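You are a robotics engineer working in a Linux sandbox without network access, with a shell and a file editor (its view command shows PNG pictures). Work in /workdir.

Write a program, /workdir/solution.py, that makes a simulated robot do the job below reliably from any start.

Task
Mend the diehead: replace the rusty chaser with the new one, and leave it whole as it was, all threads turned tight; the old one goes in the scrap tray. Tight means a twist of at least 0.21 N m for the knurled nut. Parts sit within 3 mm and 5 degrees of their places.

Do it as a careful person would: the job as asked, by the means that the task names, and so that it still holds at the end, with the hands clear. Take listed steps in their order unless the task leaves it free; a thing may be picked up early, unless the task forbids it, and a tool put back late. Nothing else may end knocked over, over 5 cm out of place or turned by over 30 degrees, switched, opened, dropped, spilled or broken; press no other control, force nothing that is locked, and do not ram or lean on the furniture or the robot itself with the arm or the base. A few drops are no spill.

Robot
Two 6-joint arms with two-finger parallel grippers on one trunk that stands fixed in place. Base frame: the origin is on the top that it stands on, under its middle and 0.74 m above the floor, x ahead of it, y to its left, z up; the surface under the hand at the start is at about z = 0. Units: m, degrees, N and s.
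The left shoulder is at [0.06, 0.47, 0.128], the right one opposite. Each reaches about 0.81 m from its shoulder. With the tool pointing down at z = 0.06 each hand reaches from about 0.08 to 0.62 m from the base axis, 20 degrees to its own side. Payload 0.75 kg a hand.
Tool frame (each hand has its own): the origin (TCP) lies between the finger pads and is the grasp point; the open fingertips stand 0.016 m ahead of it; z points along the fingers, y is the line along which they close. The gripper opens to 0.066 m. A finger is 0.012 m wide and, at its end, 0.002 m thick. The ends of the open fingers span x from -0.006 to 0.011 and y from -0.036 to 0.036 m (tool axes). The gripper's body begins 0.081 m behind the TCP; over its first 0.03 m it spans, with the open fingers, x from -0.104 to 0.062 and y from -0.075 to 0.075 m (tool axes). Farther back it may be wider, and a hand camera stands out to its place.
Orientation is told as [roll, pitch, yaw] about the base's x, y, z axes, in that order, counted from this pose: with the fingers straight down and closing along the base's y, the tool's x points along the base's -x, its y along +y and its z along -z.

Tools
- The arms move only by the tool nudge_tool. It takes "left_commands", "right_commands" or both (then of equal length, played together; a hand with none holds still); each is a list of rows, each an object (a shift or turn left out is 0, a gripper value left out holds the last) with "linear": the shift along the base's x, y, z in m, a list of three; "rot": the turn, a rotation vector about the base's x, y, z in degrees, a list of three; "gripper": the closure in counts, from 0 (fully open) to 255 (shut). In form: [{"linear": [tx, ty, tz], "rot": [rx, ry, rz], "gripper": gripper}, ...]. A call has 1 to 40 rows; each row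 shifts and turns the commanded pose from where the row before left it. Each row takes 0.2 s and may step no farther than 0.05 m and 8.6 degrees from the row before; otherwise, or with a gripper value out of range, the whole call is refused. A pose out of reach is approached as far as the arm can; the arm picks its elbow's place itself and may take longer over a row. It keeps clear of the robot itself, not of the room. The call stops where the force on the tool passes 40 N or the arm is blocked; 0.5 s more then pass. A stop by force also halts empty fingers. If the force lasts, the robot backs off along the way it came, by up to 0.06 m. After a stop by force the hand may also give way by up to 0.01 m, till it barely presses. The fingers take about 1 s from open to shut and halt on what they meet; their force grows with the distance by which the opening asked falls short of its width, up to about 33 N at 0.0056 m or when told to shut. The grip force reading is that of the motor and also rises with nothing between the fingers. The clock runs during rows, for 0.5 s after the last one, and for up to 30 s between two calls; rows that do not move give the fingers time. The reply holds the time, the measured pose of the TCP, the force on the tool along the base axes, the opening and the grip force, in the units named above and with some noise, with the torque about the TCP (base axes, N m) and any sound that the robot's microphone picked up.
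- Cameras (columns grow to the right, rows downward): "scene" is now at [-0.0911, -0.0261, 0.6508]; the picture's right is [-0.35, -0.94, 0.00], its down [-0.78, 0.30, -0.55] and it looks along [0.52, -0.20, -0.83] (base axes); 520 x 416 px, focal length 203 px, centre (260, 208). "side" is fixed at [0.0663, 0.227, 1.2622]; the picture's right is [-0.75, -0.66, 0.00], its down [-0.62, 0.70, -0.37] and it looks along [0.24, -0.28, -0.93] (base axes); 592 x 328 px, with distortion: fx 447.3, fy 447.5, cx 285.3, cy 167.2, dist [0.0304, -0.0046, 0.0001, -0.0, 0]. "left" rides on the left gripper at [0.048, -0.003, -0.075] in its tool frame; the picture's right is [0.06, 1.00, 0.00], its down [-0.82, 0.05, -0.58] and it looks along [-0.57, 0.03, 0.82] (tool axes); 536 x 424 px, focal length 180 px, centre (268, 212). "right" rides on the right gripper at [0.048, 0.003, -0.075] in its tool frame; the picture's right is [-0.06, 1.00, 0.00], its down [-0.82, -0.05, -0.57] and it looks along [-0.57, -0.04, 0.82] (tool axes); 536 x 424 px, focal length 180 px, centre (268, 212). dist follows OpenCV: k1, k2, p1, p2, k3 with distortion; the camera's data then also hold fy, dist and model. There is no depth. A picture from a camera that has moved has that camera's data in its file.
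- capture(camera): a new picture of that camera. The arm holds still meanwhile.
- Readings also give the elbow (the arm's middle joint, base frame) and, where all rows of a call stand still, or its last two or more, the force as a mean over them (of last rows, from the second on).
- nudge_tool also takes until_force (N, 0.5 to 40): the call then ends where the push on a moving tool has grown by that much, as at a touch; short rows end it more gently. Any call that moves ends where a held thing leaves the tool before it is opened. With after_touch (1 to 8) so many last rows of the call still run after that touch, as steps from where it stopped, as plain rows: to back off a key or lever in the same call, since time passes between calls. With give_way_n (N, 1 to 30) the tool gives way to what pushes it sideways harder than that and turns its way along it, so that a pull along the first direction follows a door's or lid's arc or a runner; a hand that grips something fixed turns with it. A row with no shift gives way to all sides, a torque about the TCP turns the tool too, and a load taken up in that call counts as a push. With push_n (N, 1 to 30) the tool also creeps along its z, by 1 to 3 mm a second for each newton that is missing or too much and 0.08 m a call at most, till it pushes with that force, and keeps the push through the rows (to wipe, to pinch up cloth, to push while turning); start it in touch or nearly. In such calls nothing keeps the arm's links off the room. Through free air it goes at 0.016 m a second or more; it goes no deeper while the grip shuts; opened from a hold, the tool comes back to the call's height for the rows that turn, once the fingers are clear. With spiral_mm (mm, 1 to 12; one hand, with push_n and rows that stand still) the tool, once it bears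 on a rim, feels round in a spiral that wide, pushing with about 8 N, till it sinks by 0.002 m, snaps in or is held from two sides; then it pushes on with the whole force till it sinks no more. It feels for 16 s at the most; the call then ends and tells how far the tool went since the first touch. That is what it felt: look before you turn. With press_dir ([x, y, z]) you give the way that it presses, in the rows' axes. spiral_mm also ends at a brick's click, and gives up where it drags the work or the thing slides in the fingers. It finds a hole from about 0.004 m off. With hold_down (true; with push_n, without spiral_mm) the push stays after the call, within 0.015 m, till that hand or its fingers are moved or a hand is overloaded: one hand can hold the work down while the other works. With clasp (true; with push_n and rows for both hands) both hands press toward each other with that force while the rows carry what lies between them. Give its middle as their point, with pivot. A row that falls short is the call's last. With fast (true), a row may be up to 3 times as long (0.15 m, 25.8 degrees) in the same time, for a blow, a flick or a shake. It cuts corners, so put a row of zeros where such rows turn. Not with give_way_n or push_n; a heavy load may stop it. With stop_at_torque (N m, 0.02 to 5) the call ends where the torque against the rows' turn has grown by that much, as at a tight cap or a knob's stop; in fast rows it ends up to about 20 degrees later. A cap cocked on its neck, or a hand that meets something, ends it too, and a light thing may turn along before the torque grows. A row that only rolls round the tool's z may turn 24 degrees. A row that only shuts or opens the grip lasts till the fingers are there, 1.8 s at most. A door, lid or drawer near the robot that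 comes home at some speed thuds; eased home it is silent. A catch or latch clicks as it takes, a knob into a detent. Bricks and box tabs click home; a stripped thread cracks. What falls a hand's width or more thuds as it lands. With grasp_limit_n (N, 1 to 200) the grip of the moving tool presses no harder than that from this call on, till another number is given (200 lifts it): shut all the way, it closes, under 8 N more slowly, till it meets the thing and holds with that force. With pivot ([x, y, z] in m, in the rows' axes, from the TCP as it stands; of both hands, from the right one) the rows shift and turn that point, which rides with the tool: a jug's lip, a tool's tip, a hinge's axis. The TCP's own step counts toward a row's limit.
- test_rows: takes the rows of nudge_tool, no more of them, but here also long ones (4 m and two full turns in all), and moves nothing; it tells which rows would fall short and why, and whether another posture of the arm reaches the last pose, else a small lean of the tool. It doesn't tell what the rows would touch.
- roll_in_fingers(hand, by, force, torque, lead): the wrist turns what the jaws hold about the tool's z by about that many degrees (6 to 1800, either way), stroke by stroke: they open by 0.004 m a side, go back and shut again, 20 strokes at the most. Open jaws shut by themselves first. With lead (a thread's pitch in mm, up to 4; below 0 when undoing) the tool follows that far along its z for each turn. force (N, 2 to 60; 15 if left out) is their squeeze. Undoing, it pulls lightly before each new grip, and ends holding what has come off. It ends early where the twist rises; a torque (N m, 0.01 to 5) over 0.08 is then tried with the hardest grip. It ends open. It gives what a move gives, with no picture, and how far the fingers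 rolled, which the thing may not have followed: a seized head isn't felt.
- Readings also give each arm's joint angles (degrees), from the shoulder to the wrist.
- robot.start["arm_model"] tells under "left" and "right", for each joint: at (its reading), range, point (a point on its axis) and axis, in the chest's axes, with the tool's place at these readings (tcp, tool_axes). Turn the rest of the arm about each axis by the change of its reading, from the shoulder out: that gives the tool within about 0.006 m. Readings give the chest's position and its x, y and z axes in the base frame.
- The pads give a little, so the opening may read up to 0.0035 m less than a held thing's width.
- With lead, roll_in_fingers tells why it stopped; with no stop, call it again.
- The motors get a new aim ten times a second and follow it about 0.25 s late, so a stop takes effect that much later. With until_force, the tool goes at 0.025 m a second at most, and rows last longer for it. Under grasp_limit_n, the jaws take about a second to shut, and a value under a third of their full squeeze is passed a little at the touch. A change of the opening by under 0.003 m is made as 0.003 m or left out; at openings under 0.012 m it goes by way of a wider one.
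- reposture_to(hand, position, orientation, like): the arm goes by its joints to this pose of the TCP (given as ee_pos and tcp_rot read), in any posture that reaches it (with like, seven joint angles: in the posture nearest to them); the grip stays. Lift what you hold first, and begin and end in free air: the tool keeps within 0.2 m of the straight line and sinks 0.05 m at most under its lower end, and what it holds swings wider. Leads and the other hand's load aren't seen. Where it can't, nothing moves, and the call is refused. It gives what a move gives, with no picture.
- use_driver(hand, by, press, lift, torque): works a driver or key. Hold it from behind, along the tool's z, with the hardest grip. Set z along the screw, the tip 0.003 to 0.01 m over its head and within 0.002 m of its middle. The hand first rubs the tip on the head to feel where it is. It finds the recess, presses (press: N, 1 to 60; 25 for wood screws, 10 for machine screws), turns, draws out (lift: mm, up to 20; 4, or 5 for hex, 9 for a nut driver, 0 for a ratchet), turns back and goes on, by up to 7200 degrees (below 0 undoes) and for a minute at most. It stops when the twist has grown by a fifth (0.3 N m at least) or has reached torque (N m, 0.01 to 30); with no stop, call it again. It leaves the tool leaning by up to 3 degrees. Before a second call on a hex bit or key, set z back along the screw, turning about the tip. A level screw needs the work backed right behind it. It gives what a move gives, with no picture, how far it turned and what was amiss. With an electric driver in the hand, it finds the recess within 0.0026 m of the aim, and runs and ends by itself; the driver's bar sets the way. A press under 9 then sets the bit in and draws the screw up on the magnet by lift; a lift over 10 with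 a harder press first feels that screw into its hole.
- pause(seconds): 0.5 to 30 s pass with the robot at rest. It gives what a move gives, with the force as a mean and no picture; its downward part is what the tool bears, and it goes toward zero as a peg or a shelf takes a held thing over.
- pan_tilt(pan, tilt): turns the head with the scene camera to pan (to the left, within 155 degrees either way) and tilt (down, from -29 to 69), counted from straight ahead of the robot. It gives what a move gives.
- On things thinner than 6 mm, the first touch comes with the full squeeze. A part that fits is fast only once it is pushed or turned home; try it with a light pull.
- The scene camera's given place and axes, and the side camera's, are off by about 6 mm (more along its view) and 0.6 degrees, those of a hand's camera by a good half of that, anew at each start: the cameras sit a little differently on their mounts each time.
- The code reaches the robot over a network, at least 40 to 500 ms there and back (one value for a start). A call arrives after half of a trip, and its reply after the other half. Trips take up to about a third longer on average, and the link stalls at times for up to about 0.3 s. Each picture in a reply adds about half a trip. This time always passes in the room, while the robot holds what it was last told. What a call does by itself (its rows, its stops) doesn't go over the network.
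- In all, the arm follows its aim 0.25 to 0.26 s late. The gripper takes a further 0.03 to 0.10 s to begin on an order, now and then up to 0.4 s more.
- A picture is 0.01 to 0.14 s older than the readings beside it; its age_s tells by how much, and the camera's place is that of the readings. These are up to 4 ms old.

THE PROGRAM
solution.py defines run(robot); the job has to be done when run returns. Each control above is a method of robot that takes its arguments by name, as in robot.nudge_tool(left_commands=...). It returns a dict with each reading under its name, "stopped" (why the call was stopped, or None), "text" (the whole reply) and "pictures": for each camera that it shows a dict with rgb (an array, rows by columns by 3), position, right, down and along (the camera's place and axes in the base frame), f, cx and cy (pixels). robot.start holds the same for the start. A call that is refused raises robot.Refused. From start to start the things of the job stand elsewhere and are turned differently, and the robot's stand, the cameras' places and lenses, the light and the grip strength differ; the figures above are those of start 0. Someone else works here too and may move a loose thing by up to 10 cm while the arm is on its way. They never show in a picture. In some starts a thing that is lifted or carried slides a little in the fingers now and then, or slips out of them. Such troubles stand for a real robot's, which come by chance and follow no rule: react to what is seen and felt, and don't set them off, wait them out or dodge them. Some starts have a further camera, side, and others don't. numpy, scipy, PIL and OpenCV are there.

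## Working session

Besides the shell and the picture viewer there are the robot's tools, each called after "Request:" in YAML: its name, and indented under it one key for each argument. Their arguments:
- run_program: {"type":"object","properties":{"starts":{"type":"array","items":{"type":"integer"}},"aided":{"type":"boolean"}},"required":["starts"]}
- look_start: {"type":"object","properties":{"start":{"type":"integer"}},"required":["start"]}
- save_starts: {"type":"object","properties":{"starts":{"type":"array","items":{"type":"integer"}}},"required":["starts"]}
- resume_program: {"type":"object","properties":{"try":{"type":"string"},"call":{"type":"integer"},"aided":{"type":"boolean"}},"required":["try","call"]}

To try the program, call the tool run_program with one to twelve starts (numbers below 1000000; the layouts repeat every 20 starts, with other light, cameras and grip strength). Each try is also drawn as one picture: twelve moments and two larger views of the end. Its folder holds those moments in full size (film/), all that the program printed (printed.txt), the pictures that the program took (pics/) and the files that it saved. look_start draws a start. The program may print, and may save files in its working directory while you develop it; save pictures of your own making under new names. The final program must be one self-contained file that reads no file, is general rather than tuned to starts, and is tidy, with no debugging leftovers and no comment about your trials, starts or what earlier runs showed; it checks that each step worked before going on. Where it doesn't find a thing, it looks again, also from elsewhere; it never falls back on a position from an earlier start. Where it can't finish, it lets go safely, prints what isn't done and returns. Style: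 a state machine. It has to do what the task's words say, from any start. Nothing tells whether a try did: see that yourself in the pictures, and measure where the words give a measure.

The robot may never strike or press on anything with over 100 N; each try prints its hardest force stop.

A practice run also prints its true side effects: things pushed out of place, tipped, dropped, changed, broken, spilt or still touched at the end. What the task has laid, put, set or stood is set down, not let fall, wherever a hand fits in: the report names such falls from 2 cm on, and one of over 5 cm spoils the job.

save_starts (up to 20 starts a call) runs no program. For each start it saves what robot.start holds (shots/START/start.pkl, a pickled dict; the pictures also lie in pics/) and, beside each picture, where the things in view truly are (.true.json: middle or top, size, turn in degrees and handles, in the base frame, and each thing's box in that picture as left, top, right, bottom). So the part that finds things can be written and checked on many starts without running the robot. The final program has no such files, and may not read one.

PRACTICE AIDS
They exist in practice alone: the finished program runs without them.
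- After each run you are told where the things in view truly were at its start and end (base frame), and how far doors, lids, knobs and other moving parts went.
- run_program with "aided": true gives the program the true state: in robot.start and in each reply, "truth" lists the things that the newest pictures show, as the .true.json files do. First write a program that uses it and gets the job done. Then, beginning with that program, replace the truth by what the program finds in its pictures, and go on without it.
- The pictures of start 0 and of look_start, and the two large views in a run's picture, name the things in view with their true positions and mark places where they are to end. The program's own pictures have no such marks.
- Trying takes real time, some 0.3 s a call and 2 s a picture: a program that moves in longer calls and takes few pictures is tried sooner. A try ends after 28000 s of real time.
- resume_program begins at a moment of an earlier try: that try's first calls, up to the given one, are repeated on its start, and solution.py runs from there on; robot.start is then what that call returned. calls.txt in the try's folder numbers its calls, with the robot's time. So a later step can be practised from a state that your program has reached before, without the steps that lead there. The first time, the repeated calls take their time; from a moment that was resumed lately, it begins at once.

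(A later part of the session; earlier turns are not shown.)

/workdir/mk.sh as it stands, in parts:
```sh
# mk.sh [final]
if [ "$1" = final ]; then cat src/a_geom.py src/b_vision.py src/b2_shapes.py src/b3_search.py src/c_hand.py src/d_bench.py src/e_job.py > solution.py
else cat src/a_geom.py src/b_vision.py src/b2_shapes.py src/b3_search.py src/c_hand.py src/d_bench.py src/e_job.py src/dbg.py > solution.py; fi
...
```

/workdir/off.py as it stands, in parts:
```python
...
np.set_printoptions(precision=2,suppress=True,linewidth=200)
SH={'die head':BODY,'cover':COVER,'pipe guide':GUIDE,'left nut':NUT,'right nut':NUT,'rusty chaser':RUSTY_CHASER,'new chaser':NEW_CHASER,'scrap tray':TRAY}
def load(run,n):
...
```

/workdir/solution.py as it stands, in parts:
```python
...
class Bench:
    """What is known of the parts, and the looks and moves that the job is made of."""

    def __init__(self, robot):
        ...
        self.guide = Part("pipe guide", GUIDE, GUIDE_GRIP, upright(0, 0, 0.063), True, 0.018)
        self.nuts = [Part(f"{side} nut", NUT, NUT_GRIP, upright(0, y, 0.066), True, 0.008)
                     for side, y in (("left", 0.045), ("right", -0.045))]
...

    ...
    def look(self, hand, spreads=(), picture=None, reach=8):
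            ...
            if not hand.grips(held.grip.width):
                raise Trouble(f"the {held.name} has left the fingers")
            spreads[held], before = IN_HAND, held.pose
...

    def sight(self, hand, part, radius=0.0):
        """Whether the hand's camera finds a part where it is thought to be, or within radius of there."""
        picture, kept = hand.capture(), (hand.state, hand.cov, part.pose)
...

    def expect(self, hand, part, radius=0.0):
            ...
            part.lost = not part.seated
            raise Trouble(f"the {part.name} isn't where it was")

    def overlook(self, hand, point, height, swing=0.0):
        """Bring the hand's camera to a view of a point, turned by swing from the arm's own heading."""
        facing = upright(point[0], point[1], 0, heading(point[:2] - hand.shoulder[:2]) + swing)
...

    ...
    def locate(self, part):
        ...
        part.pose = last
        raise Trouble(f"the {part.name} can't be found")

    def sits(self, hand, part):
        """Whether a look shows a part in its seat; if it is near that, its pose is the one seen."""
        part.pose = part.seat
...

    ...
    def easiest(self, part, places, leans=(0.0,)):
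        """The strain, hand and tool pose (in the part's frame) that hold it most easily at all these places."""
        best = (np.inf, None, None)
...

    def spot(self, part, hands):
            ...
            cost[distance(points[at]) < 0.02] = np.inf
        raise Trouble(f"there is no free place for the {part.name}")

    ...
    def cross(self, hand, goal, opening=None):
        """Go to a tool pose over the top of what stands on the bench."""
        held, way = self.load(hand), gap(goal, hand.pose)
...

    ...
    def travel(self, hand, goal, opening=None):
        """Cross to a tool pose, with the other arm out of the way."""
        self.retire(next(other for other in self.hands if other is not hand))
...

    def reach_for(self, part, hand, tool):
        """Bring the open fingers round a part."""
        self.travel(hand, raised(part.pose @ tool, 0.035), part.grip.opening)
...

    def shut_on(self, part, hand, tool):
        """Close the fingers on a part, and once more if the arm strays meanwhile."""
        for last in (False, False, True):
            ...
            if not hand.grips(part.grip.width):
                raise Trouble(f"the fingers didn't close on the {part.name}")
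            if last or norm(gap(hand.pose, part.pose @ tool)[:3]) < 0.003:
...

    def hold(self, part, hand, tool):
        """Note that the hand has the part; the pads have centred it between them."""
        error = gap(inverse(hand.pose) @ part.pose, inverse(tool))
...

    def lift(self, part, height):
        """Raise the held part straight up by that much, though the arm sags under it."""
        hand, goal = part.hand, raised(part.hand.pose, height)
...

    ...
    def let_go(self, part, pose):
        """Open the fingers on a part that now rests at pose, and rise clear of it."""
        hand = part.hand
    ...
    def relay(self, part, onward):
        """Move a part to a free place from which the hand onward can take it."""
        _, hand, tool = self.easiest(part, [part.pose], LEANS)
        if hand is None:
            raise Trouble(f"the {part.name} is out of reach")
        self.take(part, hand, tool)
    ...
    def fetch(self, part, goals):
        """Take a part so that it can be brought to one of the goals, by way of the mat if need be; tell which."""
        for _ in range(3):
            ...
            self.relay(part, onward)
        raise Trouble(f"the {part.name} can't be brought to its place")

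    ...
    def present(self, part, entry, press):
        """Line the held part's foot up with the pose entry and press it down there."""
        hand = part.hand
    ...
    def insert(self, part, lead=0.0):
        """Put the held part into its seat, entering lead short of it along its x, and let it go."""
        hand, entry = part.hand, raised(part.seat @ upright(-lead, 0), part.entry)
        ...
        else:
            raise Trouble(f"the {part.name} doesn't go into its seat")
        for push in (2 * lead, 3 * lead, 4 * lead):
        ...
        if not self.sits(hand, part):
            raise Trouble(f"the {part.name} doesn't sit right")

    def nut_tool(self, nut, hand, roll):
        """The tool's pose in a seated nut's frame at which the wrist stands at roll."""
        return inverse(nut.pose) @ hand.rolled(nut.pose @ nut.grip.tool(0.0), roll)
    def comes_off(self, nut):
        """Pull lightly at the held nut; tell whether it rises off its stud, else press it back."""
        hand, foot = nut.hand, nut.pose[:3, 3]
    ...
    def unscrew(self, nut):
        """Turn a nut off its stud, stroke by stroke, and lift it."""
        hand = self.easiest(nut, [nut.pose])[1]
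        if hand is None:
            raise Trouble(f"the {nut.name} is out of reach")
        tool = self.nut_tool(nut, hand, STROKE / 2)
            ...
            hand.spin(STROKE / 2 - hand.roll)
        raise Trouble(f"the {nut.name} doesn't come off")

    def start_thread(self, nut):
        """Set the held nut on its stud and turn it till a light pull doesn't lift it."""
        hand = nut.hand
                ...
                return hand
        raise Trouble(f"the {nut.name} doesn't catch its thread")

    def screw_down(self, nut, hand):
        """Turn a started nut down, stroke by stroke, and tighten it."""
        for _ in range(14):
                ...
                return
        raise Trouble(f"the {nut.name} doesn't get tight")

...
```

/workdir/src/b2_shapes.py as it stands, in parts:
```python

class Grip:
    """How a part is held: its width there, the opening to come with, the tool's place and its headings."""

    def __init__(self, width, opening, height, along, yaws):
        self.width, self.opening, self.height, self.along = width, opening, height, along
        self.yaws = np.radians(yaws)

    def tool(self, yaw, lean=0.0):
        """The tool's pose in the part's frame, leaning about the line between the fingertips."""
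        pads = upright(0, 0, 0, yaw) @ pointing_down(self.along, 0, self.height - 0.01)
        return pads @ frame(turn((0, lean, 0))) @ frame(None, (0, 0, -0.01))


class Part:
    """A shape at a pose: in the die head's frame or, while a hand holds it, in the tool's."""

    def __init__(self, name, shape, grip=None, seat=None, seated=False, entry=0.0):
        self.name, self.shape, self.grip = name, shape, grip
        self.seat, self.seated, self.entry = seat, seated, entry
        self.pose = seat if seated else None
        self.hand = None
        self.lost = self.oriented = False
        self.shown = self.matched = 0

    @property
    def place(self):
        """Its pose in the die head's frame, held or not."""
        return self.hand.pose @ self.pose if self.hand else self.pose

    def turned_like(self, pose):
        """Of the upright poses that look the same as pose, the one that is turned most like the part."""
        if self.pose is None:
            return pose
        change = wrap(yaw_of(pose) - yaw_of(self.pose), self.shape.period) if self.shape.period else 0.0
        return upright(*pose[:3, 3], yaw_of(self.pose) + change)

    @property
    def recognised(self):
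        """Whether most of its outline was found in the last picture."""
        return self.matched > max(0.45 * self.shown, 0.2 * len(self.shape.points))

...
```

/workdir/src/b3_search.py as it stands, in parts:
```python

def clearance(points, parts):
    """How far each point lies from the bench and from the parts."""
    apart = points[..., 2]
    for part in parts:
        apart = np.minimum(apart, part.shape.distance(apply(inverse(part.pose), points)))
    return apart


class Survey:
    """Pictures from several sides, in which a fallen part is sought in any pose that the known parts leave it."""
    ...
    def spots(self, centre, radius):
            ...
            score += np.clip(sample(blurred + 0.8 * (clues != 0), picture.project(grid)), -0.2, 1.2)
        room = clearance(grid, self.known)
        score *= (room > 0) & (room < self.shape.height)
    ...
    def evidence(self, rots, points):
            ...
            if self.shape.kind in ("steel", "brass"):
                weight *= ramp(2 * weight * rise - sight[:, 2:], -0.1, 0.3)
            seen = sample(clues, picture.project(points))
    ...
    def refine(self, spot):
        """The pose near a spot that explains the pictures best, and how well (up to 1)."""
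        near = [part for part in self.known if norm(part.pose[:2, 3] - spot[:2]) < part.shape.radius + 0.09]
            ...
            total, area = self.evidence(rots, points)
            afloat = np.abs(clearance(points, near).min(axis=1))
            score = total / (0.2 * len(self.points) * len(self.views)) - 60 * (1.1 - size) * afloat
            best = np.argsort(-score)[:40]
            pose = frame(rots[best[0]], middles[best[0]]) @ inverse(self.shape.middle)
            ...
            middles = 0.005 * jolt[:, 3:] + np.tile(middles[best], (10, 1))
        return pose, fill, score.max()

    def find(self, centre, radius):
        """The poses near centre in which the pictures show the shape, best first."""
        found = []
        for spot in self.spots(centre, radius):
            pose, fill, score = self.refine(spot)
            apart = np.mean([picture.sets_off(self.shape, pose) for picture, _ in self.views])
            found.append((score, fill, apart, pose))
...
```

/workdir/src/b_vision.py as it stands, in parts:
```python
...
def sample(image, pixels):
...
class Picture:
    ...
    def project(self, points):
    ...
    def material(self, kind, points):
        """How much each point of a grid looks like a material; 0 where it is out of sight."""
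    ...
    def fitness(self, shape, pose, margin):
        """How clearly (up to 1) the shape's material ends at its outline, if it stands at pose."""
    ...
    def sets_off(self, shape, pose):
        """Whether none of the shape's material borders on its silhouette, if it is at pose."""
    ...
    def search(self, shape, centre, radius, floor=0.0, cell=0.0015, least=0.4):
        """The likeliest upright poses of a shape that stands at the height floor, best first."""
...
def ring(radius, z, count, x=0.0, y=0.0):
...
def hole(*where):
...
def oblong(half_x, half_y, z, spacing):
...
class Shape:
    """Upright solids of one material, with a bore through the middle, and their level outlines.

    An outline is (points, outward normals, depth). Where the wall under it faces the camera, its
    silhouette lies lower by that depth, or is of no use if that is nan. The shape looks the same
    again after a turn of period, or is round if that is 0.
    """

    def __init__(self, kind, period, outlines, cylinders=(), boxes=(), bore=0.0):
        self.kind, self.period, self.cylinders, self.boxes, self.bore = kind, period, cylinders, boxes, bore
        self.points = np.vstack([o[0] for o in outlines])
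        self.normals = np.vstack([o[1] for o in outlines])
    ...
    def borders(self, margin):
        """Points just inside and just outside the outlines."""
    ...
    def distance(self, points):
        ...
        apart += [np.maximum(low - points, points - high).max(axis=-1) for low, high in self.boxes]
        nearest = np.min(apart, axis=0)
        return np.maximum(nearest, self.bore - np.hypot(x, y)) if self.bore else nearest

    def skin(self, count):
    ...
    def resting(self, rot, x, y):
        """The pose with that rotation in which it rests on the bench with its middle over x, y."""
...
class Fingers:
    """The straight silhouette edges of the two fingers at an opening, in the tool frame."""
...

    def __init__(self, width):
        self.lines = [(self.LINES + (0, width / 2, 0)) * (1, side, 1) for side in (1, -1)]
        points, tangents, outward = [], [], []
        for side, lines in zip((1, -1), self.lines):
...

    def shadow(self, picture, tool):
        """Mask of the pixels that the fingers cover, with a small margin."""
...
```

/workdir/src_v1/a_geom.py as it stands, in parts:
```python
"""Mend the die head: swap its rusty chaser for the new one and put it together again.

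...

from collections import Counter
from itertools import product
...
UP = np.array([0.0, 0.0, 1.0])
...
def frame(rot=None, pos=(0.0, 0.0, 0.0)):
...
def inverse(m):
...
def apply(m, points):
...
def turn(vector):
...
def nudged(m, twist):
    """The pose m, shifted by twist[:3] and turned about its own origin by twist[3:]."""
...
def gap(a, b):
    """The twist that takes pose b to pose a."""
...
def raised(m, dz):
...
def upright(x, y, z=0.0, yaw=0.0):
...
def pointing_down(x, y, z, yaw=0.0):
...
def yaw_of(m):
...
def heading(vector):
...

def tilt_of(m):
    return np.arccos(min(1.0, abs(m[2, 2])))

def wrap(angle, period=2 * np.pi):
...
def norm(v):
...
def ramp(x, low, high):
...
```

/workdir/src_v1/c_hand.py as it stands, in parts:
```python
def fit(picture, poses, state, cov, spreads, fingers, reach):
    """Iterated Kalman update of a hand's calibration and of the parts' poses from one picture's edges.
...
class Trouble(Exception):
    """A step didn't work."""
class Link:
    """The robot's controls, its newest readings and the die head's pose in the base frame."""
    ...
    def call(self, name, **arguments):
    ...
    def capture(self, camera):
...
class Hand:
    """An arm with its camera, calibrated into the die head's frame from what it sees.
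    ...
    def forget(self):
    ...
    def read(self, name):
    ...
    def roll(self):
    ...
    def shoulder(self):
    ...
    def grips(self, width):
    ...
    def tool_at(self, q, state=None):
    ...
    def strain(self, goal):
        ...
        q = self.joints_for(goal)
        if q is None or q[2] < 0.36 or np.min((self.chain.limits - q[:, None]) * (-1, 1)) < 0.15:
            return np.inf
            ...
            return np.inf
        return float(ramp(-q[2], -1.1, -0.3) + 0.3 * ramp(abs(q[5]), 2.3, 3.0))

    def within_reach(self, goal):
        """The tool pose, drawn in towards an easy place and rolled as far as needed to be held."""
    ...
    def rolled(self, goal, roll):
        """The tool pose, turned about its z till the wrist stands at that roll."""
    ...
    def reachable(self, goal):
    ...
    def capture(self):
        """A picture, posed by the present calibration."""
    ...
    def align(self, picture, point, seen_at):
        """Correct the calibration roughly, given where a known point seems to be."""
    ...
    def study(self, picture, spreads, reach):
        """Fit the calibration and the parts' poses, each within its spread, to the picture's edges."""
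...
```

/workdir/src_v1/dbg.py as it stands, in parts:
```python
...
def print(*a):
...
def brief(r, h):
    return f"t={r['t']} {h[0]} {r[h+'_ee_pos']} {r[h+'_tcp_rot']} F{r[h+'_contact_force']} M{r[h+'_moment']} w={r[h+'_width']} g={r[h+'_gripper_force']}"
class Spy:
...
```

View /workdir/v/a.png

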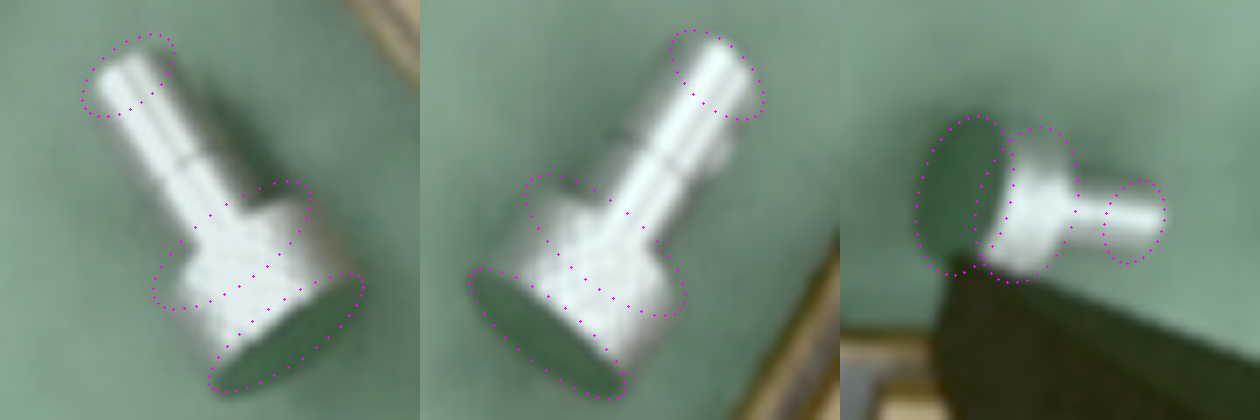

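```bash
cd /workdir && python3 - <<'E'
s=open('src/a_geom.py').read()
s=s.replace("""def tilt_of(m):
    return np.arccos(min(1.0, abs(m[2, 2])))""","""def tilt_of(m):
    return np.arccos(np.clip(m[..., 2, 2], -1.0, 1.0))""")
open('src/a_geom.py','w').write(s)

s=open('src/b_vision.py').read()
s=s.replace('''    """Upright solids of one material, with a bore through the middle, and their level outlines.

    An outline is (points, outward normals, depth). Where the wall under it faces the camera, its
    silhouette lies lower by that depth, or is of no use if that is nan. The shape looks the same
    again after a turn of period, or is round if that is 0.
    """

    def __init__(self, kind, period, outlines, cylinders=(), boxes=(), bore=0.0):
        self.kind, self.period, self.cylinders, self.boxes, self.bore = kind, period, cylinders, boxes, bore
''','''    """Upright solids of one material, less a bore and slots, and their level outlines.

    An outline is (points, outward normals, depth). Where the wall under it faces the camera, its
    silhouette lies lower by that depth, or is of no use if that is nan. The shape looks the same
    again after a turn of period, or is round if that is 0. It can rest at the tilts rests (degrees).
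    """

    def __init__(self, kind, period, outlines, cylinders=(), boxes=(), bore=0.0, slots=(), rests=(0, 180)):
        self.kind, self.period, self.rests = kind, period, np.radians(rests)
        self.cylinders, self.boxes, self.bore, self.slots = cylinders, boxes, bore, slots
''')
s=s.replace('''        nearest = np.min(apart, axis=0)
        return np.maximum(nearest, self.bore - np.hypot(x, y)) if self.bore else nearest
''','''        hollows = [0.001 - shape.distance(apply(inverse(pose), points)) for shape, pose in self.slots]
        hollows += [self.bore - np.hypot(x, y)] if self.bore else []
        return np.max([np.min(apart, axis=0), *hollows], axis=0)
''')
s=s.replace('''    def shadow(self, picture, tool):''','''    def bulk(self):
        """Points all over the fingers' ends."""
        along, across, through = np.meshgrid(np.linspace(0, 1, 12), np.linspace(0, 1, 4), (0, 1))
        x = -0.003 - 0.017 * along + across * (0.012 + 0.027 * along)
        y = self.width / 2 + through * (0.002 + 0.022 * along)
        return np.vstack([np.stack([x, side * y, 0.0155 - 0.05 * along], axis=-1).reshape(-1, 3) for side in (1, -1)])

    def shadow(self, picture, tool):''')
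s=s.replace('''    def __init__(self, width):
        self.lines''','''    def __init__(self, width):
        self.width = width
        self.lines''')
open('src/b_vision.py','w').write(s)

s=open('src/b2_shapes.py').read()
new='''

class Grip:
    """How a part is held: its width there, the opening to come with, the height held and the tool's headings."""

    def __init__(self, width, opening, height, offset, yaws):
        self.width, self.opening, self.height, self.offset = width, opening, height, offset
        self.yaws = np.radians(yaws)

    def tool(self, yaw, lean=0.0, ahead=0.01):
        """The tool's pose in the part's frame, leaning about the held point, which lies ahead of the TCP."""
        leaning = pointing_down(0, 0, self.height, yaw) @ frame(turn((0, lean, 0)))
        return leaning @ frame(None, (-self.offset, 0, -ahead))


class Part:
    """A shape at a pose: in the die head's frame or, while a hand holds it, in the tool's.

    The first of its grips is the usual one; the others are for when it has fallen over.
    It starts to enter its seat at the height entry above it.
    """

    def __init__(self, name, shape, grips=(None,), seat=None, entry=0.0):
        self.name, self.shape, self.grips, self.grip = name, shape, grips, grips[0]
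        self.seat, self.pose, self.seated, self.entry = seat, seat, seat is not None, entry
        self.hand = None
        self.lost = self.oriented = self.done = False
        self.shown = self.matched = 0

    @property
    def place(self):
        """Its pose in the die head's frame, held or not."""
        return self.hand.pose @ self.pose if self.hand else self.pose

    @property
    def middle(self):
        return (self.place @ self.shape.middle)[:3, 3]

    @property
    def stands(self):
        """Whether it stands upright on the bench."""
        return tilt_of(self.pose) < 0.2 and self.pose[2, 3] < 0.006

    @property
    def near_seat(self):
        """Whether it is on its way straight into its seat, or in it."""
        return (self.seat is not None and tilt_of(self.place) < 0.12
                and norm(gap(self.place, self.seat)[:2]) < 0.004
                and -0.004 < self.place[2, 3] - self.seat[2, 3] < self.entry + 0.002)

    @property
    def recognised(self):
        """Whether most of its outline was found in the last picture."""
        return self.matched > max(0.45 * self.shown, 0.2 * len(self.shape.points))

    def turned_like(self, pose):
        """Of the upright poses that look the same as pose, the one that is turned most like the part."""
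        change = wrap(yaw_of(pose) - yaw_of(self.pose), self.shape.period) if self.shape.period else 0.0
        return upright(*pose[:3, 3], yaw_of(self.pose) + change)


def chaser_shape(kind, side_depth, end_depth):
    points, normals = oblong(0.018, 0.007, 0.03, 0.001)
    return Shape(kind, np.pi, [(points, normals, np.where(normals[:, 0] == 0, side_depth, end_depth))],
                 boxes=[((-0.018, -0.007, 0), (0.018, 0.007, 0.03))], rests=(0, 90, 180))


# A chaser's x axis points out of the die head, so its teeth are on its -x end.
SLOTS = [upright(0, 0, 0, np.radians(yaw)) @ upright(0.034, 0, 0.03) for yaw in (45, 135, 225, 315)]
STUD_TOP = 0.074

CHASER, RUSTY_CHASER = chaser_shape("steel", 0.0, np.nan), chaser_shape("rust", 0.03, 0.03)
BODY = Shape("blue", np.pi / 2, [(*oblong(0.0718, 0.0718, 0.0093, 0.005), 0.0093)],
             boxes=[((-0.0718, -0.0718, 0), (0.0718, 0.0718, 0.0093))], cylinders=[(0, 0, 0.057, 0.009, 0.046)],
             bore=0.021, slots=[(CHASER, slot) for slot in SLOTS])
STUDS = Shape("steel", np.pi, [(*ring(0.09, 0.0, 4), 0.0)],
              cylinders=[(0, y, 0.004, 0.046, STUD_TOP) for y in (0.045, -0.045)]
              + [(x, y, 0.008, 0.009, 0.016) for x, y in product((0.058, -0.058), repeat=2)])
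COVER = Shape("red", np.pi, [(*ring(0.0581, 0.0051, 100), 0.0042), (*hole(0.0045, 0.0055, 16, 0, 0.045), 0.005),
                             (*hole(0.0045, 0.0055, 16, 0, -0.045), 0.005)],
              cylinders=[(0, 0, 0.058, 0.0, 0.0055), (0, 0, 0.026, 0.0, 0.021)], bore=0.021)
GUIDE = Shape("brass", 0, [(*ring(0.025, 0.0277, 50), 0.0), (*hole(0.017, 0.0277, 36), 0.0)],
              cylinders=[(0, 0, 0.025, 0.018, 0.028), (0, 0, 0.02, 0.0, 0.028)], bore=0.017, rests=(0, 75, 90, 180))
NUT = Shape("steel", 0, [(*ring(0.015, 0.04, 40), 0.0)],
            cylinders=[(0, 0, 0.0148, 0.027, 0.04), (0, 0, 0.008, 0.0, 0.04)], rests=(0, 76, 90, 180))
TRAY = Shape("yellow", np.pi, [(*oblong(0.065, 0.05, 0.03, 0.005), 0.0)],
             boxes=[((x - 0.0015, -0.05, 0), (x + 0.0015, 0.05, 0.03)) for x in (0.0635, -0.0635)]
             + [((-0.065, y - 0.0015, 0), (0.065, y + 0.0015, 0.03)) for y in (0.0485, -0.0485)]
             + [((-0.065, -0.05, 0), (0.065, 0.05, 0.004))])
GRIPPER_BODY = np.array(list(product(np.linspace(-0.11, 0.068, 16), np.linspace(-0.08, 0.08, 15), (-0.075, -0.11))))

WIDE_OPEN = 0.066
ALL_ROUND = range(0, 360, 30)
COVER_GRIPS = [Grip(0.052, WIDE_OPEN, 0.015, 0.001, (90, -90)), Grip(0.052, WIDE_OPEN, 0.015, 0.003, ALL_ROUND)]
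GUIDE_GRIPS = [Grip(0.05, WIDE_OPEN, 0.026, 0.001, (90, -90)), Grip(0.05, WIDE_OPEN, 0.022, 0.003, ALL_ROUND),
               Grip(0.04, 0.06, 0.007, 0.003, ALL_ROUND)]
NUT_GRIPS = [Grip(0.03, 0.048, 0.026, 0.0, ALL_ROUND), Grip(0.03, 0.046, 0.0335, 0.003, ALL_ROUND),
             Grip(0.016, 0.032, 0.012, 0.003, ALL_ROUND), Grip(0.016, 0.028, 0.005, 0.003, ALL_ROUND)]
CHASER_GRIPS = [Grip(0.014, 0.026, 0.025, 0.003, (180, 0)), Grip(0.014, 0.028, 0.018, 0.003, (180, 0)),
                Grip(0.036, 0.052, 0.018, 0.003, (90, -90))]

LEANS = (0.0, 0.12, -0.12, 0.24, -0.24, 0.36, -0.36, 0.5, -0.5)
SWINGS = (0.0, 1.2, 2.4, -1.2, -2.4)
STROKE = 5.0
TIGHT = 0.42
TRAY_FLOOR = 0.004
TRAY_PLACES = ((0, 0), (0.025, 0.012), (-0.025, 0.012), (0.025, -0.012), (-0.025, -0.012))

# How far a part may be from where it is thought to be: shifts, then turns.
FIXED = np.zeros(6)
ON_BENCH = np.array([0.005, 0.005, 0.0, 0.0, 0.0, 0.1])
ON_STUD = np.array([0.0, 0.0, 0.003, 0.0, 0.0, 0.0])
IN_SEAT = np.array([0.0005, 0.0005, 0.003, 0.03, 0.03, 0.02])
IN_HAND = np.array([0.0006, 0.0003, 0.003, 0.005, 0.06, 0.01])
'''
open('src/b2_shapes.py','w').write(new)

s=open('src/b3_search.py').read()
s=s.replace('''def clearance(points, parts):
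    """How far each point lies from the bench and from the parts."""
    apart = points[..., 2]
    for part in parts:
        apart = np.minimum(apart, part.shape.distance(apply(inverse(part.pose), points)))
    return apart
''','''# ---------------------------------------------------------------- finding parts in pictures

def apart_from(parts, points):
    """How far each point lies from the nearest of the parts."""
    distances = [part.shape.distance(apply(inverse(part.pose), points)) for part in parts]
    return np.min([np.ones(points.shape[:-1]), *distances], axis=0)
''')
s=s.replace("room = clearance(grid, self.known)","room = np.minimum(apart_from(self.known, grid), grid[..., 2])")
s=s.replace("ramp(2 * weight * rise - sight[:, 2:], -0.1, 0.3)","ramp(2 * weight * rise - sight[:, 2:], 0.1, 0.5)")
s=s.replace('''            afloat = np.abs(clearance(points, near).min(axis=1))
            score = total / (0.2 * len(self.points) * len(self.views)) - 60 * (1.1 - size) * afloat
''','''            apart = apart_from(near, points).min(axis=1)
            afloat = np.abs(np.minimum(apart, points[..., 2].min(axis=1)))
            unsteady = np.abs(tilt_of(rots)[:, None] - self.shape.rests).min(axis=1) * ramp(apart, 0.002, 0.005)
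            score = total / (0.2 * len(self.points) * len(self.views)) - (1.1 - size) * (60 * afloat + 0.5 * unsteady)
''')
s=s.replace('''"""The pose near a spot that explains the pictures best, and how well (up to 1)."""''','''"""The resting pose near a spot that explains most of the clues, its score, and how well they fill it."""''')
s=s.replace("return pose, fill, score.max()","return pose, score.max(), fill")
a=s.index("    def find(")
s=s[:a]+'''    def find(self, centre, radius):
        """The poses near centre in which the pictures show the shape, best first."""
        found = sorted((self.refine(spot) for spot in self.spots(centre, radius)), key=lambda fit: -fit[1])
        return [pose for pose, score, fill in found if score > 0.08 and fill > 0.25
                and np.mean([picture.sets_off(self.shape, pose) for picture, _ in self.views]) > 0.3]
'''
open('src/b3_search.py','w').write(s)

s=open('src/c_hand.py').read()
s=s.replace('''        if q is None or q[2] < 0.36 or np.min(''','''        if q is None or q[2] < 0.36 or q[4] < 0.35 or np.min(''')
s=s.replace("return float(ramp(-q[2], -1.1, -0.3) + 0.3 * ramp(abs(q[5]), 2.3, 3.0))","return float(ramp(-q[2], -1.1, -0.3) + 0.3 * ramp(abs(q[5]), 2.3, 3.0) + 0.5 * ramp(abs(q[3]), 0.3, 1.3))")
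open('src/c_hand.py','w').write(s)
E
cat > src/d_bench.py <<'E'


# ---------------------------------------------------------------- looks and moves on the bench

class Bench:
    """What is known of the parts, and the looks and moves that the job is made of."""

    def __init__(self, robot):
        self.link = Link(robot)
        self.hands = [Hand(self.link, side) for side in ("left", "right")]
        self.body = Part("die head", BODY, seat=np.eye(4))
        self.cover = Part("cover", COVER, COVER_GRIPS, upright(0, 0, 0.06), 0.014)
        self.guide = Part("pipe guide", GUIDE, GUIDE_GRIPS, upright(0, 0, 0.063), 0.018)
        self.nuts = [Part(f"{side} nut", NUT, NUT_GRIPS, upright(0, y, 0.066), 0.008)
                     for side, y in (("left", 0.045), ("right", -0.045))]
        self.rusty = Part("rusty chaser", RUSTY_CHASER, CHASER_GRIPS, entry=0.016)
        self.new = Part("new chaser", CHASER, CHASER_GRIPS, entry=0.016)
        self.tray = Part("scrap tray", TRAY)
        self.studs = Part("studs and bolts", STUDS, seat=np.eye(4))
        self.chasers = [Part("chaser", CHASER, seat=slot) for slot in SLOTS]
        self.landmarks = [self.body, self.cover, self.guide, *self.nuts]
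        self.movable = [self.cover, self.guide, *self.nuts, self.rusty, self.new]

    def load(self, hand):
        return next((part for part in self.movable if part.hand is hand), None)

    def known(self):
        """The parts that are known to rest somewhere."""
        return [part for part in [self.body, self.studs, *self.chasers, self.tray, *self.movable]
                if part.pose is not None and not part.lost and not part.hand]

    # ---- looking

    def look(self, hand, spreads=(), picture=None, reach=8):
        """Calibrate on the seated parts and measure those with a spread, also a round one that slid in the fingers."""
        picture, held = picture or hand.capture(), self.load(hand)
        spreads = {**{part: FIXED for part in self.landmarks if part.seated}, **dict(spreads)}
        if held and not hand.grips(held.grip.width):
            raise Trouble(f"the {held.name} has left the fingers")
        if held and held.shape.cylinders and not held.lost:
            before = held.pose
            hand.study(picture, {**spreads, held: IN_HAND}, reach)
            slide = gap(held.pose, before)
            if not held.recognised or (norm(slide[:3]) < 0.0015 and norm(slide[3:]) < 0.03):
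                held.pose = before
        else:
            hand.study(picture, spreads, reach, held)
        return picture

    def sight(self, hand, part, radius=0.0):
        """Whether the hand's camera finds a part where it is thought to be, or within radius of there."""
        picture, kept = hand.capture(), (hand.state, hand.cov, part.pose)
        spread, poses = ON_STUD if part.shape is NUT else FIXED, []
        if not part.seated:
            spread = ON_BENCH
            poses = picture.search(part.shape, part.pose[:2, 3], radius, part.pose[2, 3]) if radius else []
        for pose in [part.turned_like(pose) for pose in poses] + [part.pose]:
            part.pose = pose
            self.look(hand, {part: spread}, picture)
            if part.recognised:
                return True
            hand.state, hand.cov, part.pose = kept
        return False

    def expect(self, hand, part, radius=0.0):
        if not self.sight(hand, part, radius):
            part.lost, part.seated = True, False
            raise Trouble(f"the {part.name} isn't where it was")

    def sits(self, hand, part):
        """Whether a look shows a part in its seat; if it is near that, its pose is the one seen."""
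        part.pose = part.seat
        self.look(hand, {part: ON_STUD if part.shape is NUT else IN_SEAT})
        part.seated = part.recognised and part.near_seat
        part.lost = not part.seated
        error = gap(part.pose, part.seat)
        return part.seated and norm(error[:3]) < 0.002 and norm(error[3:]) < 0.05

    def check_seat(self, part):
        """Go and see whether a part is in its seat."""
        hand = self.nearest_hands(part.seat[:3, 3])[0]
        self.overlook(hand, part.seat[:3, 3], 0.15)
        return self.sits(hand, part)

    def overlook(self, hand, point, height, swing=0.0):
        """Bring the hand's camera to a view of a point, turned by swing from the arm's own heading."""
        facing = upright(point[0], point[1], 0, heading(point[:2] - hand.shoulder[:2]) + swing)
        self.travel(hand, hand.within_reach(facing @ pointing_down(-0.03, 0, height)), WIDE_OPEN)

    def views(self, hand, point, height):
        """Pictures of a point from all sides."""
        pictures = []
        for swing in SWINGS:
            self.overlook(hand, point, height, swing)
            pictures.append(self.look(hand))
        return pictures

    def overview(self):
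        """A picture from the head."""
        picture = self.link.capture("scene")
        picture.pose = inverse(self.link.origin) @ picture.pose
        return picture

    def nearest_hands(self, point):
        return sorted(self.hands, key=lambda hand: norm(point[:2] - hand.shoulder[:2]))

    # ---- finding what is lost

    def confirm(self, part):
        """Whether close views from two sides show a loose, upright part in the same place."""
        hand, places = self.nearest_hands(part.middle)[0], []
        for swing in (1.2, -1.2, 0.0):
            self.overlook(hand, part.middle, 0.15, swing)
            if self.sight(hand, part, 0.03):
                if any(norm(part.pose[:2, 3] - place) < 0.003 for place in places):
                    return True
                places.append(part.pose[:2, 3])
        return False

    def examine(self, part):
        """Whether close views show a part, upright or fallen, about where it is thought to be."""
        point = part.middle
        pictures = self.views(self.nearest_hands(point)[0], point, point[2] + 0.125)
        for pose in Survey(part.shape, pictures, self.known()).find(point, 0.025):
            part.pose = pose
            if part.shape.boxes and pose[2, 2] < 0:
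                part.pose = pose @ frame(turn((np.pi, 0, 0)), (0, 0, part.shape.height))
            if part.near_seat:
                part.pose, part.seated = upright(*part.seat[:2, 3], part.pose[2, 3], yaw_of(part.seat)), True
            elif part.stands:
                part.pose = upright(*part.middle[:2], 0, yaw_of(part.pose))
                return self.confirm(part)
            return True
        return False

    def seek(self, part):
        """Find a part: back in its seat if it was over that, else anywhere, looking from more and more places."""
        may_lie = part.pose is not None and part in self.movable
        last = np.eye(4) if part.pose is None else part.pose
        centre = (last @ part.shape.middle)[:3, 3]
        if part.seat is not None and norm(centre[:2] - part.seat[:2, 3]) < 0.015:
            self.check_seat(part)
            if part.seated and part.matched > 0.7 * part.shown:
                return
        part.lost, part.seated, part.oriented, part.pose = True, False, False, last
        ruled_out = [other.middle for other in self.known() if other.shape.kind == part.shape.kind]
        for least, hand in product((0.7, 0.45), self.nearest_hands(centre)):
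            pictures = self.views(hand, centre, 0.19)
            poses = Survey(part.shape, pictures, self.known()).find(centre, 0.2) if may_lie else []
            poses += [pose for picture in pictures for pose in picture.search(part.shape, centre, 0.28, least=least)
                      if picture.sets_off(part.shape, pose)]
            for part.pose in poses:
                point = part.middle
                if all(norm(point - other) > 0.015 for other in ruled_out):
                    if self.examine(part) if may_lie else self.confirm(part):
                        return
                    ruled_out.append(point)
            part.pose = last if may_lie else None
        raise Trouble(f"the {part.name} can't be found")

    def locate(self, part):
        """Find a lost part and stand it up if it has fallen."""
        for _ in range(6):
            part.grip = part.grips[0]
            self.seek(part)
            if part.seated or part.stands:
                part.lost = False
                return
            self.stand_up(part)
        raise Trouble(f"the {part.name} can't be stood up")

    # ---- planning

    def easiest(self, part, places, leans=(0.0,)):
        """The strain, hand and tool pose (in the part's frame) that hold it most easily at all these places."""
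        best = (np.inf, None, None)
        for hand, yaw, lean in product(self.hands, part.grip.yaws, leans):
            tool = part.grip.tool(yaw, lean)
            strain = 3 * abs(lean)
            for place, lift in product(places, (0.04, 0.0)):
                strain += hand.strain(raised(place, lift) @ tool) if strain < best[0] else 0
            if strain < best[0] and all(self.clears(place @ tool, part.grip, part) for place in places):
                best = (strain, hand, tool)
        return best

    def clears(self, tool, grip, part):
        """Whether the open gripper at a tool pose keeps off the bench and off the known parts but one."""
        points = apply(tool, np.vstack([Fingers(grip.opening).bulk(), GRIPPER_BODY]))
        others = [other for other in self.known() if other is not part]
        return min(points[:, 2].min(), apart_from(others, points).min()) > 0.0005

    def crowding(self, tool, picture):
        """The share of the gripper's body that hangs low where the picture doesn't show bare mat."""
        points = apply(tool, GRIPPER_BODY)
        return float(np.mean((points[:, 2] < 0.085) & (picture.material("mat", points[None])[0] < 0.3)))

    def free_spots(self, part, hands, picture):
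        """Points on the mat that have room for a part and that these hands reach, best first."""
        cell = 0.004
        x, y = np.meshgrid(np.arange(-0.06, 0.5, cell), np.arange(-0.42, 0.42, cell))
        grid = apply(inverse(self.link.origin), np.dstack([x, y, 0 * x]))
        free = np.minimum(picture.material("mat", grid), picture.material("mat", grid + 0.02 * UP))
        room = cell * cv2.distanceTransform(np.uint8(cv2.blur(free, (3, 3)) > 0.5), cv2.DIST_L2, 5)

        def distance(point):
            return np.linalg.norm(grid[..., :2] - point[:2], axis=2)

        for other in self.known():
            room = np.minimum(room, distance(other.middle) - other.shape.radius) if other in self.movable else room
        needed = max(part.shape.radius + 0.012, part.grips[0].opening / 2 + 0.018)
        cost = distance(np.zeros(2)) + 0.15 * ramp(-room, -needed - 0.025, -needed) + 0.3 * ramp(-abs(y), -0.16, -0.06)
        cost[(room < needed) | (np.hypot(x, y) < 0.16)] = np.inf
        for hand in hands:
            span = distance(hand.shoulder)
            cost += np.where((span > 0.2) & (span < 0.56), 0.6 * ramp(span, 0.42, 0.56), np.inf)
        spots = []
        while len(spots) < 20 and cost.min() < np.inf:
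            spots.append(grid[np.unravel_index(cost.argmin(), cost.shape)][:2])
            cost[distance(spots[-1]) < 0.025] = np.inf
        return spots

    def spot(self, part, hands):
        """A place on the mat where the held part can be set down, and that these hands reach."""
        rot = part.place[:3, :3] if part.lost else turn(UP * yaw_of(part.place))
        for point in self.free_spots(part, hands, self.overview()):
            places = [part.shape.resting(turn(UP * yaw) @ rot, *point)
                      for yaw in np.radians([0, 45, -45, 90, -90, 135, -135, 180])]
            strains = [part.hand.strain(place @ inverse(part.pose)) + 0.01 * k for k, place in enumerate(places)]
            if min(strains) < np.inf:
                return places[np.argmin(strains)]
        raise Trouble(f"there is no free place for the {part.name}")

    def rescues(self, part, picture):
        """The grips on a fallen part, each with a rotation in which it can then be laid down; most upright first."""
        ways = []
        for grip in part.grips[1:]:
            for yaw, lean, ahead in product(grip.yaws, np.radians(range(-180, 180, 6)), (0.006, 0.01, 0.014)):
                tool = grip.tool(yaw, lean, ahead)
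                goal = part.pose @ tool
                slant, askew = np.pi - tilt_of(goal), abs(goal[2, 1])
                if slant < 0.95 and askew < 0.3 and self.clears(goal, grip, part):
                    cost = slant + 3 * askew + 60 * ahead + 5 * self.crowding(goal, picture)
                    ways += [(cost + 3 * abs(rest) + abs(wrap(lean + rest)) ** 2, grip, tool,
                              turn((0, rest, 0)) @ turn(-yaw * UP))
                             for rest in {*part.shape.rests, *-part.shape.rests} if abs(wrap(lean + rest)) < 1.0]
        return [way[1:] for way in sorted(ways, key=lambda way: way[0])]

    def plan_rescue(self, part):
        """The hand, grip and tool pose to take a fallen part with, and the place to lay it down at."""
        for hand in self.hands:
            self.retire(hand)
        picture = self.overview()
        spots = {hand: self.free_spots(part, [hand], picture)[:10] for hand in self.hands}
        for grip, tool, rot in self.rescues(part, picture):
            strains = {hand: sum(hand.strain(raised(part.pose, lift) @ tool) for lift in (0, 0.05)) for hand in spots}
            for hand in sorted((hand for hand in spots if strains[hand] < np.inf), key=strains.get):
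                for point in spots[hand]:
                    places = [part.shape.resting(turn(UP * yaw) @ rot, *point) for yaw in np.radians(ALL_ROUND)]
                    places = [(hand.strain(place @ tool), place) for place in places
                              if self.crowding(place @ tool, picture) < 0.01 and self.clears(place @ tool, grip, part)]
                    strain, place = min(places, key=lambda way: way[0], default=(np.inf, None))
                    if strain < np.inf:
                        return hand, grip, tool, place
        raise Trouble(f"the fallen {part.name} is out of reach")

    # ---- moving

    def cross(self, hand, goal, opening=None):
        """Go to a tool pose over the top of what stands on the bench."""
        held, way, level = self.load(hand), gap(goal, hand.pose), 0.14
        if held:
            top = max(part.pose[2, 3] + part.shape.height for part in self.known())
            level = top + 0.012 + np.linalg.norm(apply(held.pose, [(0, 0, 0), (0, 0, held.shape.height)]), axis=1).max()
        if min(tilt_of(goal), tilt_of(hand.pose)) < np.pi - 0.3:
            level = max(level, 0.16)
        if norm(way[:2]) > 0.015 or norm(way[3:]) > 0.3:
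            if hand.pose[2, 3] < level - 0.005:
                hand.move(hand.within_reach(raised(hand.pose, level - hand.pose[2, 3])))
            if goal[2, 3] < level - 0.005:
                hand.move(hand.within_reach(raised(goal, level - goal[2, 3])), opening=opening)
        hand.move(goal, step=0.02, opening=opening)

    def retire(self, hand):
        rest = inverse(self.link.origin) @ pointing_down(0.24, 0.36 * hand.sign, 0.24)
        if norm(hand.pose[:3, 3] - rest[:3, 3]) > 0.05:
            self.cross(hand, hand.rolled(rest, 0.0))

    def travel(self, hand, goal, opening=None):
        """Cross to a tool pose, with the other arm out of the way."""
        self.retire(next(other for other in self.hands if other is not hand))
        self.cross(hand, goal, opening)

    def come_down(self, hand, goal):
        hand.settle(raised(goal, 0.025), tolerance=0.002, height=0.004, lean=0.03)
        hand.move(goal, step=0.006)

    def reach_for(self, part, hand, tool):
        """Bring the open fingers round a part."""
        self.travel(hand, raised(part.pose @ tool, 0.035), part.grip.opening)
        self.expect(hand, part, 0.025)
        self.come_down(hand, part.pose @ tool)

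    def shut_on(self, part, hand, tool):
        """Close the fingers on a part, and once more if the arm strays meanwhile."""
        for last in (False, False, True):
            if not part.lost:
                self.expect(hand, part)
            hand.settle(part.pose @ tool, tolerance=0.001)
            hand.jaws(0.0)
            if not hand.grips(part.grip.width):
                part.lost, part.seated = True, False
                raise Trouble(f"the fingers didn't close on the {part.name}")
            if last or norm(gap(hand.pose, part.pose @ tool)[:3]) < 0.003:
                return
            hand.jaws(part.grip.opening)

    def hold(self, part, hand, tool):
        """Note that the hand has the part; the pads have centred it between them."""
        error = gap(inverse(hand.pose) @ part.pose, inverse(tool))
        part.pose, part.hand, part.seated = nudged(inverse(tool), error * (1, 0, 1, 0, 1, 0)), hand, False

    def lift(self, part, height):
        """Raise the held part straight up by that much, though the arm sags under it."""
        hand, goal = part.hand, raised(part.hand.pose, height)
        for _ in range(3):
            if hand.pose[2, 3] < goal[2, 3] - 0.005:
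                hand.move(goal, step=0.004)
        self.look(hand)

    def pick_up(self, part, hand, tool):
        self.shut_on(part, hand, tool)
        self.hold(part, hand, tool)
        self.lift(part, part.entry + 0.012)

    def take(self, part, hand, tool):
        self.reach_for(part, hand, tool)
        self.pick_up(part, hand, tool)

    def let_go(self, part, pose):
        """Open the fingers on a part that now rests at pose, and rise clear of it."""
        hand = part.hand
        hand.jaws(part.grip.opening)
        part.pose, part.hand = pose, None
        hand.move(raised(hand.pose, 0.03), step=0.006)

    def set_down(self, part, place):
        hand = part.hand
        self.travel(hand, raised(place, 0.04) @ inverse(part.pose))
        self.look(hand)
        hand.move(raised(place, 0.008) @ inverse(part.pose), step=0.008)
        hand.settle(raised(place, 0.008) @ inverse(part.pose), tolerance=0.004, height=0.003, lean=0.03)
        hand.move(raised(place, -0.004) @ inverse(part.pose), step=0.002, rest=2, touching=True)
        self.let_go(part, nudged(place, gap(part.place, place) * (1, 1, 0, 0, 0, 1)))
        if not part.lost:
            self.expect(hand, part, 0.025)

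    def park(self, part):
        self.set_down(part, self.spot(part, [part.hand]))

    def stand_up(self, part):
        """Take a fallen part and lay it down on the mat, as near to upright as one move allows."""
        hand, part.grip, tool, place = self.plan_rescue(part)
        self.travel(hand, raised(part.pose @ tool, 0.04), part.grip.opening)
        self.look(hand)
        self.come_down(hand, part.pose @ tool)
        self.pick_up(part, hand, tool)
        self.set_down(part, place)

    def relay(self, part, onward):
        """Move a part to a free place from which the hand onward can take it."""
        _, hand, tool = self.easiest(part, [part.pose], LEANS)
        if hand is None:
            raise Trouble(f"the {part.name} is out of reach")
        self.take(part, hand, tool)
        self.set_down(part, self.spot(part, {hand, onward}))

    def fetch(self, part, goals):
        """Take a part so that it can be brought to one of the goals, by way of the mat if need be; tell which."""
        for _ in range(3):
            ways = [self.easiest(part, [part.pose, goal]) for goal in goals]
            best = int(np.argmin([way[0] + 0.1 * k for k, way in enumerate(ways)]))
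            if ways[best][1]:
                self.take(part, *ways[best][1:])
                return goals[best]
            onward = min((self.easiest(part, [goal]) for goal in goals), key=lambda way: way[0])[1]
            if onward is None:
                break
            self.relay(part, onward)
        raise Trouble(f"the {part.name} can't be brought to its place")

    # ---- fitting parts

    def present(self, part, entry, press):
        """Line the held part's foot up with the pose entry and press it down there."""
        hand = part.hand
        self.travel(hand, raised(entry, 0.014) @ inverse(part.pose))
        for _ in range(2):
            self.look(hand)
            q = hand.reachable(entry @ inverse(part.pose))
            above = hand.tool_at(q + hand.downward(q, part.pose[:3, 3], -0.004))
            hand.move(above, step=0.004)
        hand.settle(above, part.pose[:3, 3], lean=0.012)
        hand.dip(part.pose[:3, 3], part.place[2, 3] - entry[2, 3] + press)

    def insert(self, part, lead=0.0):
        """Put the held part into its seat, entering lead short of it along its x, and let it go."""
        hand, entry = part.hand, raised(part.seat @ upright(-lead, 0), part.entry)

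        def entered():
            return part.place[2, 3] < entry[2, 3] - 0.0025

        for _ in range(2):
            self.present(part, entry, 0.008)
            for radius in (0.0015, 0.003):
                if not entered():
                    hand.wiggle(part.pose[:3, 3], radius)
            if entered():
                break
        else:
            raise Trouble(f"the {part.name} doesn't go into its seat")
        for push in (2 * lead, 3 * lead, 4 * lead):
            against = part.seat @ upright(push, 0) @ inverse(part.pose)
            hand.move(raised(against, part.entry - 0.007), raised(against, -0.005), step=0.002, rest=2, touching=True)
            if part.place[2, 3] < part.seat[2, 3] + 0.0022:
                break
        else:
            raise Trouble(f"the {part.name} doesn't go all the way down")
        self.let_go(part, part.seat)
        if not self.sits(hand, part):
            raise Trouble(f"the {part.name} doesn't sit right")

    def nut_tool(self, nut, hand, roll):
        """The tool's pose in a seated nut's frame at which the wrist stands at roll."""
        return inverse(nut.pose) @ hand.rolled(nut.pose @ nut.grip.tool(0.0), roll)

    def comes_off(self, nut):
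        """Pull lightly at the held nut; tell whether it rises off its stud, else press it back."""
        hand, foot = nut.hand, nut.pose[:3, 3]
        for pull in (0.007, 0.009, 0.011):
            hand.dip(foot, -pull)
            if nut.place[2, 3] > STUD_TOP + 0.002:
                return True
            if hand.read("contact_force")[2] < -12:
                break
        hand.dip(foot, 0.002)
        return False

    def leave_on_stud(self, nut):
        height = min(nut.place[2, 3], STUD_TOP)
        nut.hand.jaws(nut.grip.opening)
        nut.pose, nut.hand, nut.seated = upright(*nut.seat[:2, 3], height), None, True

    def unscrew(self, nut):
        """Turn a nut off its stud, stroke by stroke, and lift it."""
        hand = self.easiest(nut, [nut.pose])[1]
        if hand is None:
            raise Trouble(f"the {nut.name} is out of reach")
        tool = self.nut_tool(nut, hand, STROKE / 2)
        self.reach_for(nut, hand, tool)
        for _ in range(14):
            self.shut_on(nut, hand, tool)
            nearly_off = nut.pose[2, 3] > STUD_TOP - 0.002
            self.hold(nut, hand, tool)
            hand.spin(-STROKE)
            if (nearly_off or nut.place[2, 3] > STUD_TOP) and self.comes_off(nut):
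                self.lift(nut, 0.012)
                return
            self.leave_on_stud(nut)
            hand.spin(STROKE / 2 - hand.roll)
        raise Trouble(f"the {nut.name} doesn't come off")

    def start_thread(self, nut):
        """Set the held nut on its stud and turn it till a light pull doesn't lift it."""
        hand = nut.hand
        for _ in range(3):
            tool = hand.rolled(raised(nut.seat, nut.entry) @ inverse(nut.pose), -STROKE / 2)
            self.present(nut, upright(*nut.seat[:2, 3], STUD_TOP, yaw_of(tool @ nut.pose)), 0.004)
            hand.spin(STROKE, stop_at_torque=0.15)
            if not self.comes_off(nut):
                self.leave_on_stud(nut)
                return hand
        raise Trouble(f"the {nut.name} doesn't catch its thread")

    def screw_down(self, nut, hand):
        """Turn a started nut down, stroke by stroke, and tighten it."""
        for _ in range(14):
            hand.spin(-STROKE / 2 - hand.roll)
            self.shut_on(nut, hand, self.nut_tool(nut, hand, -STROKE / 2))
            snug = hand.spin(STROKE, rest=3, stop_at_torque=0.15)
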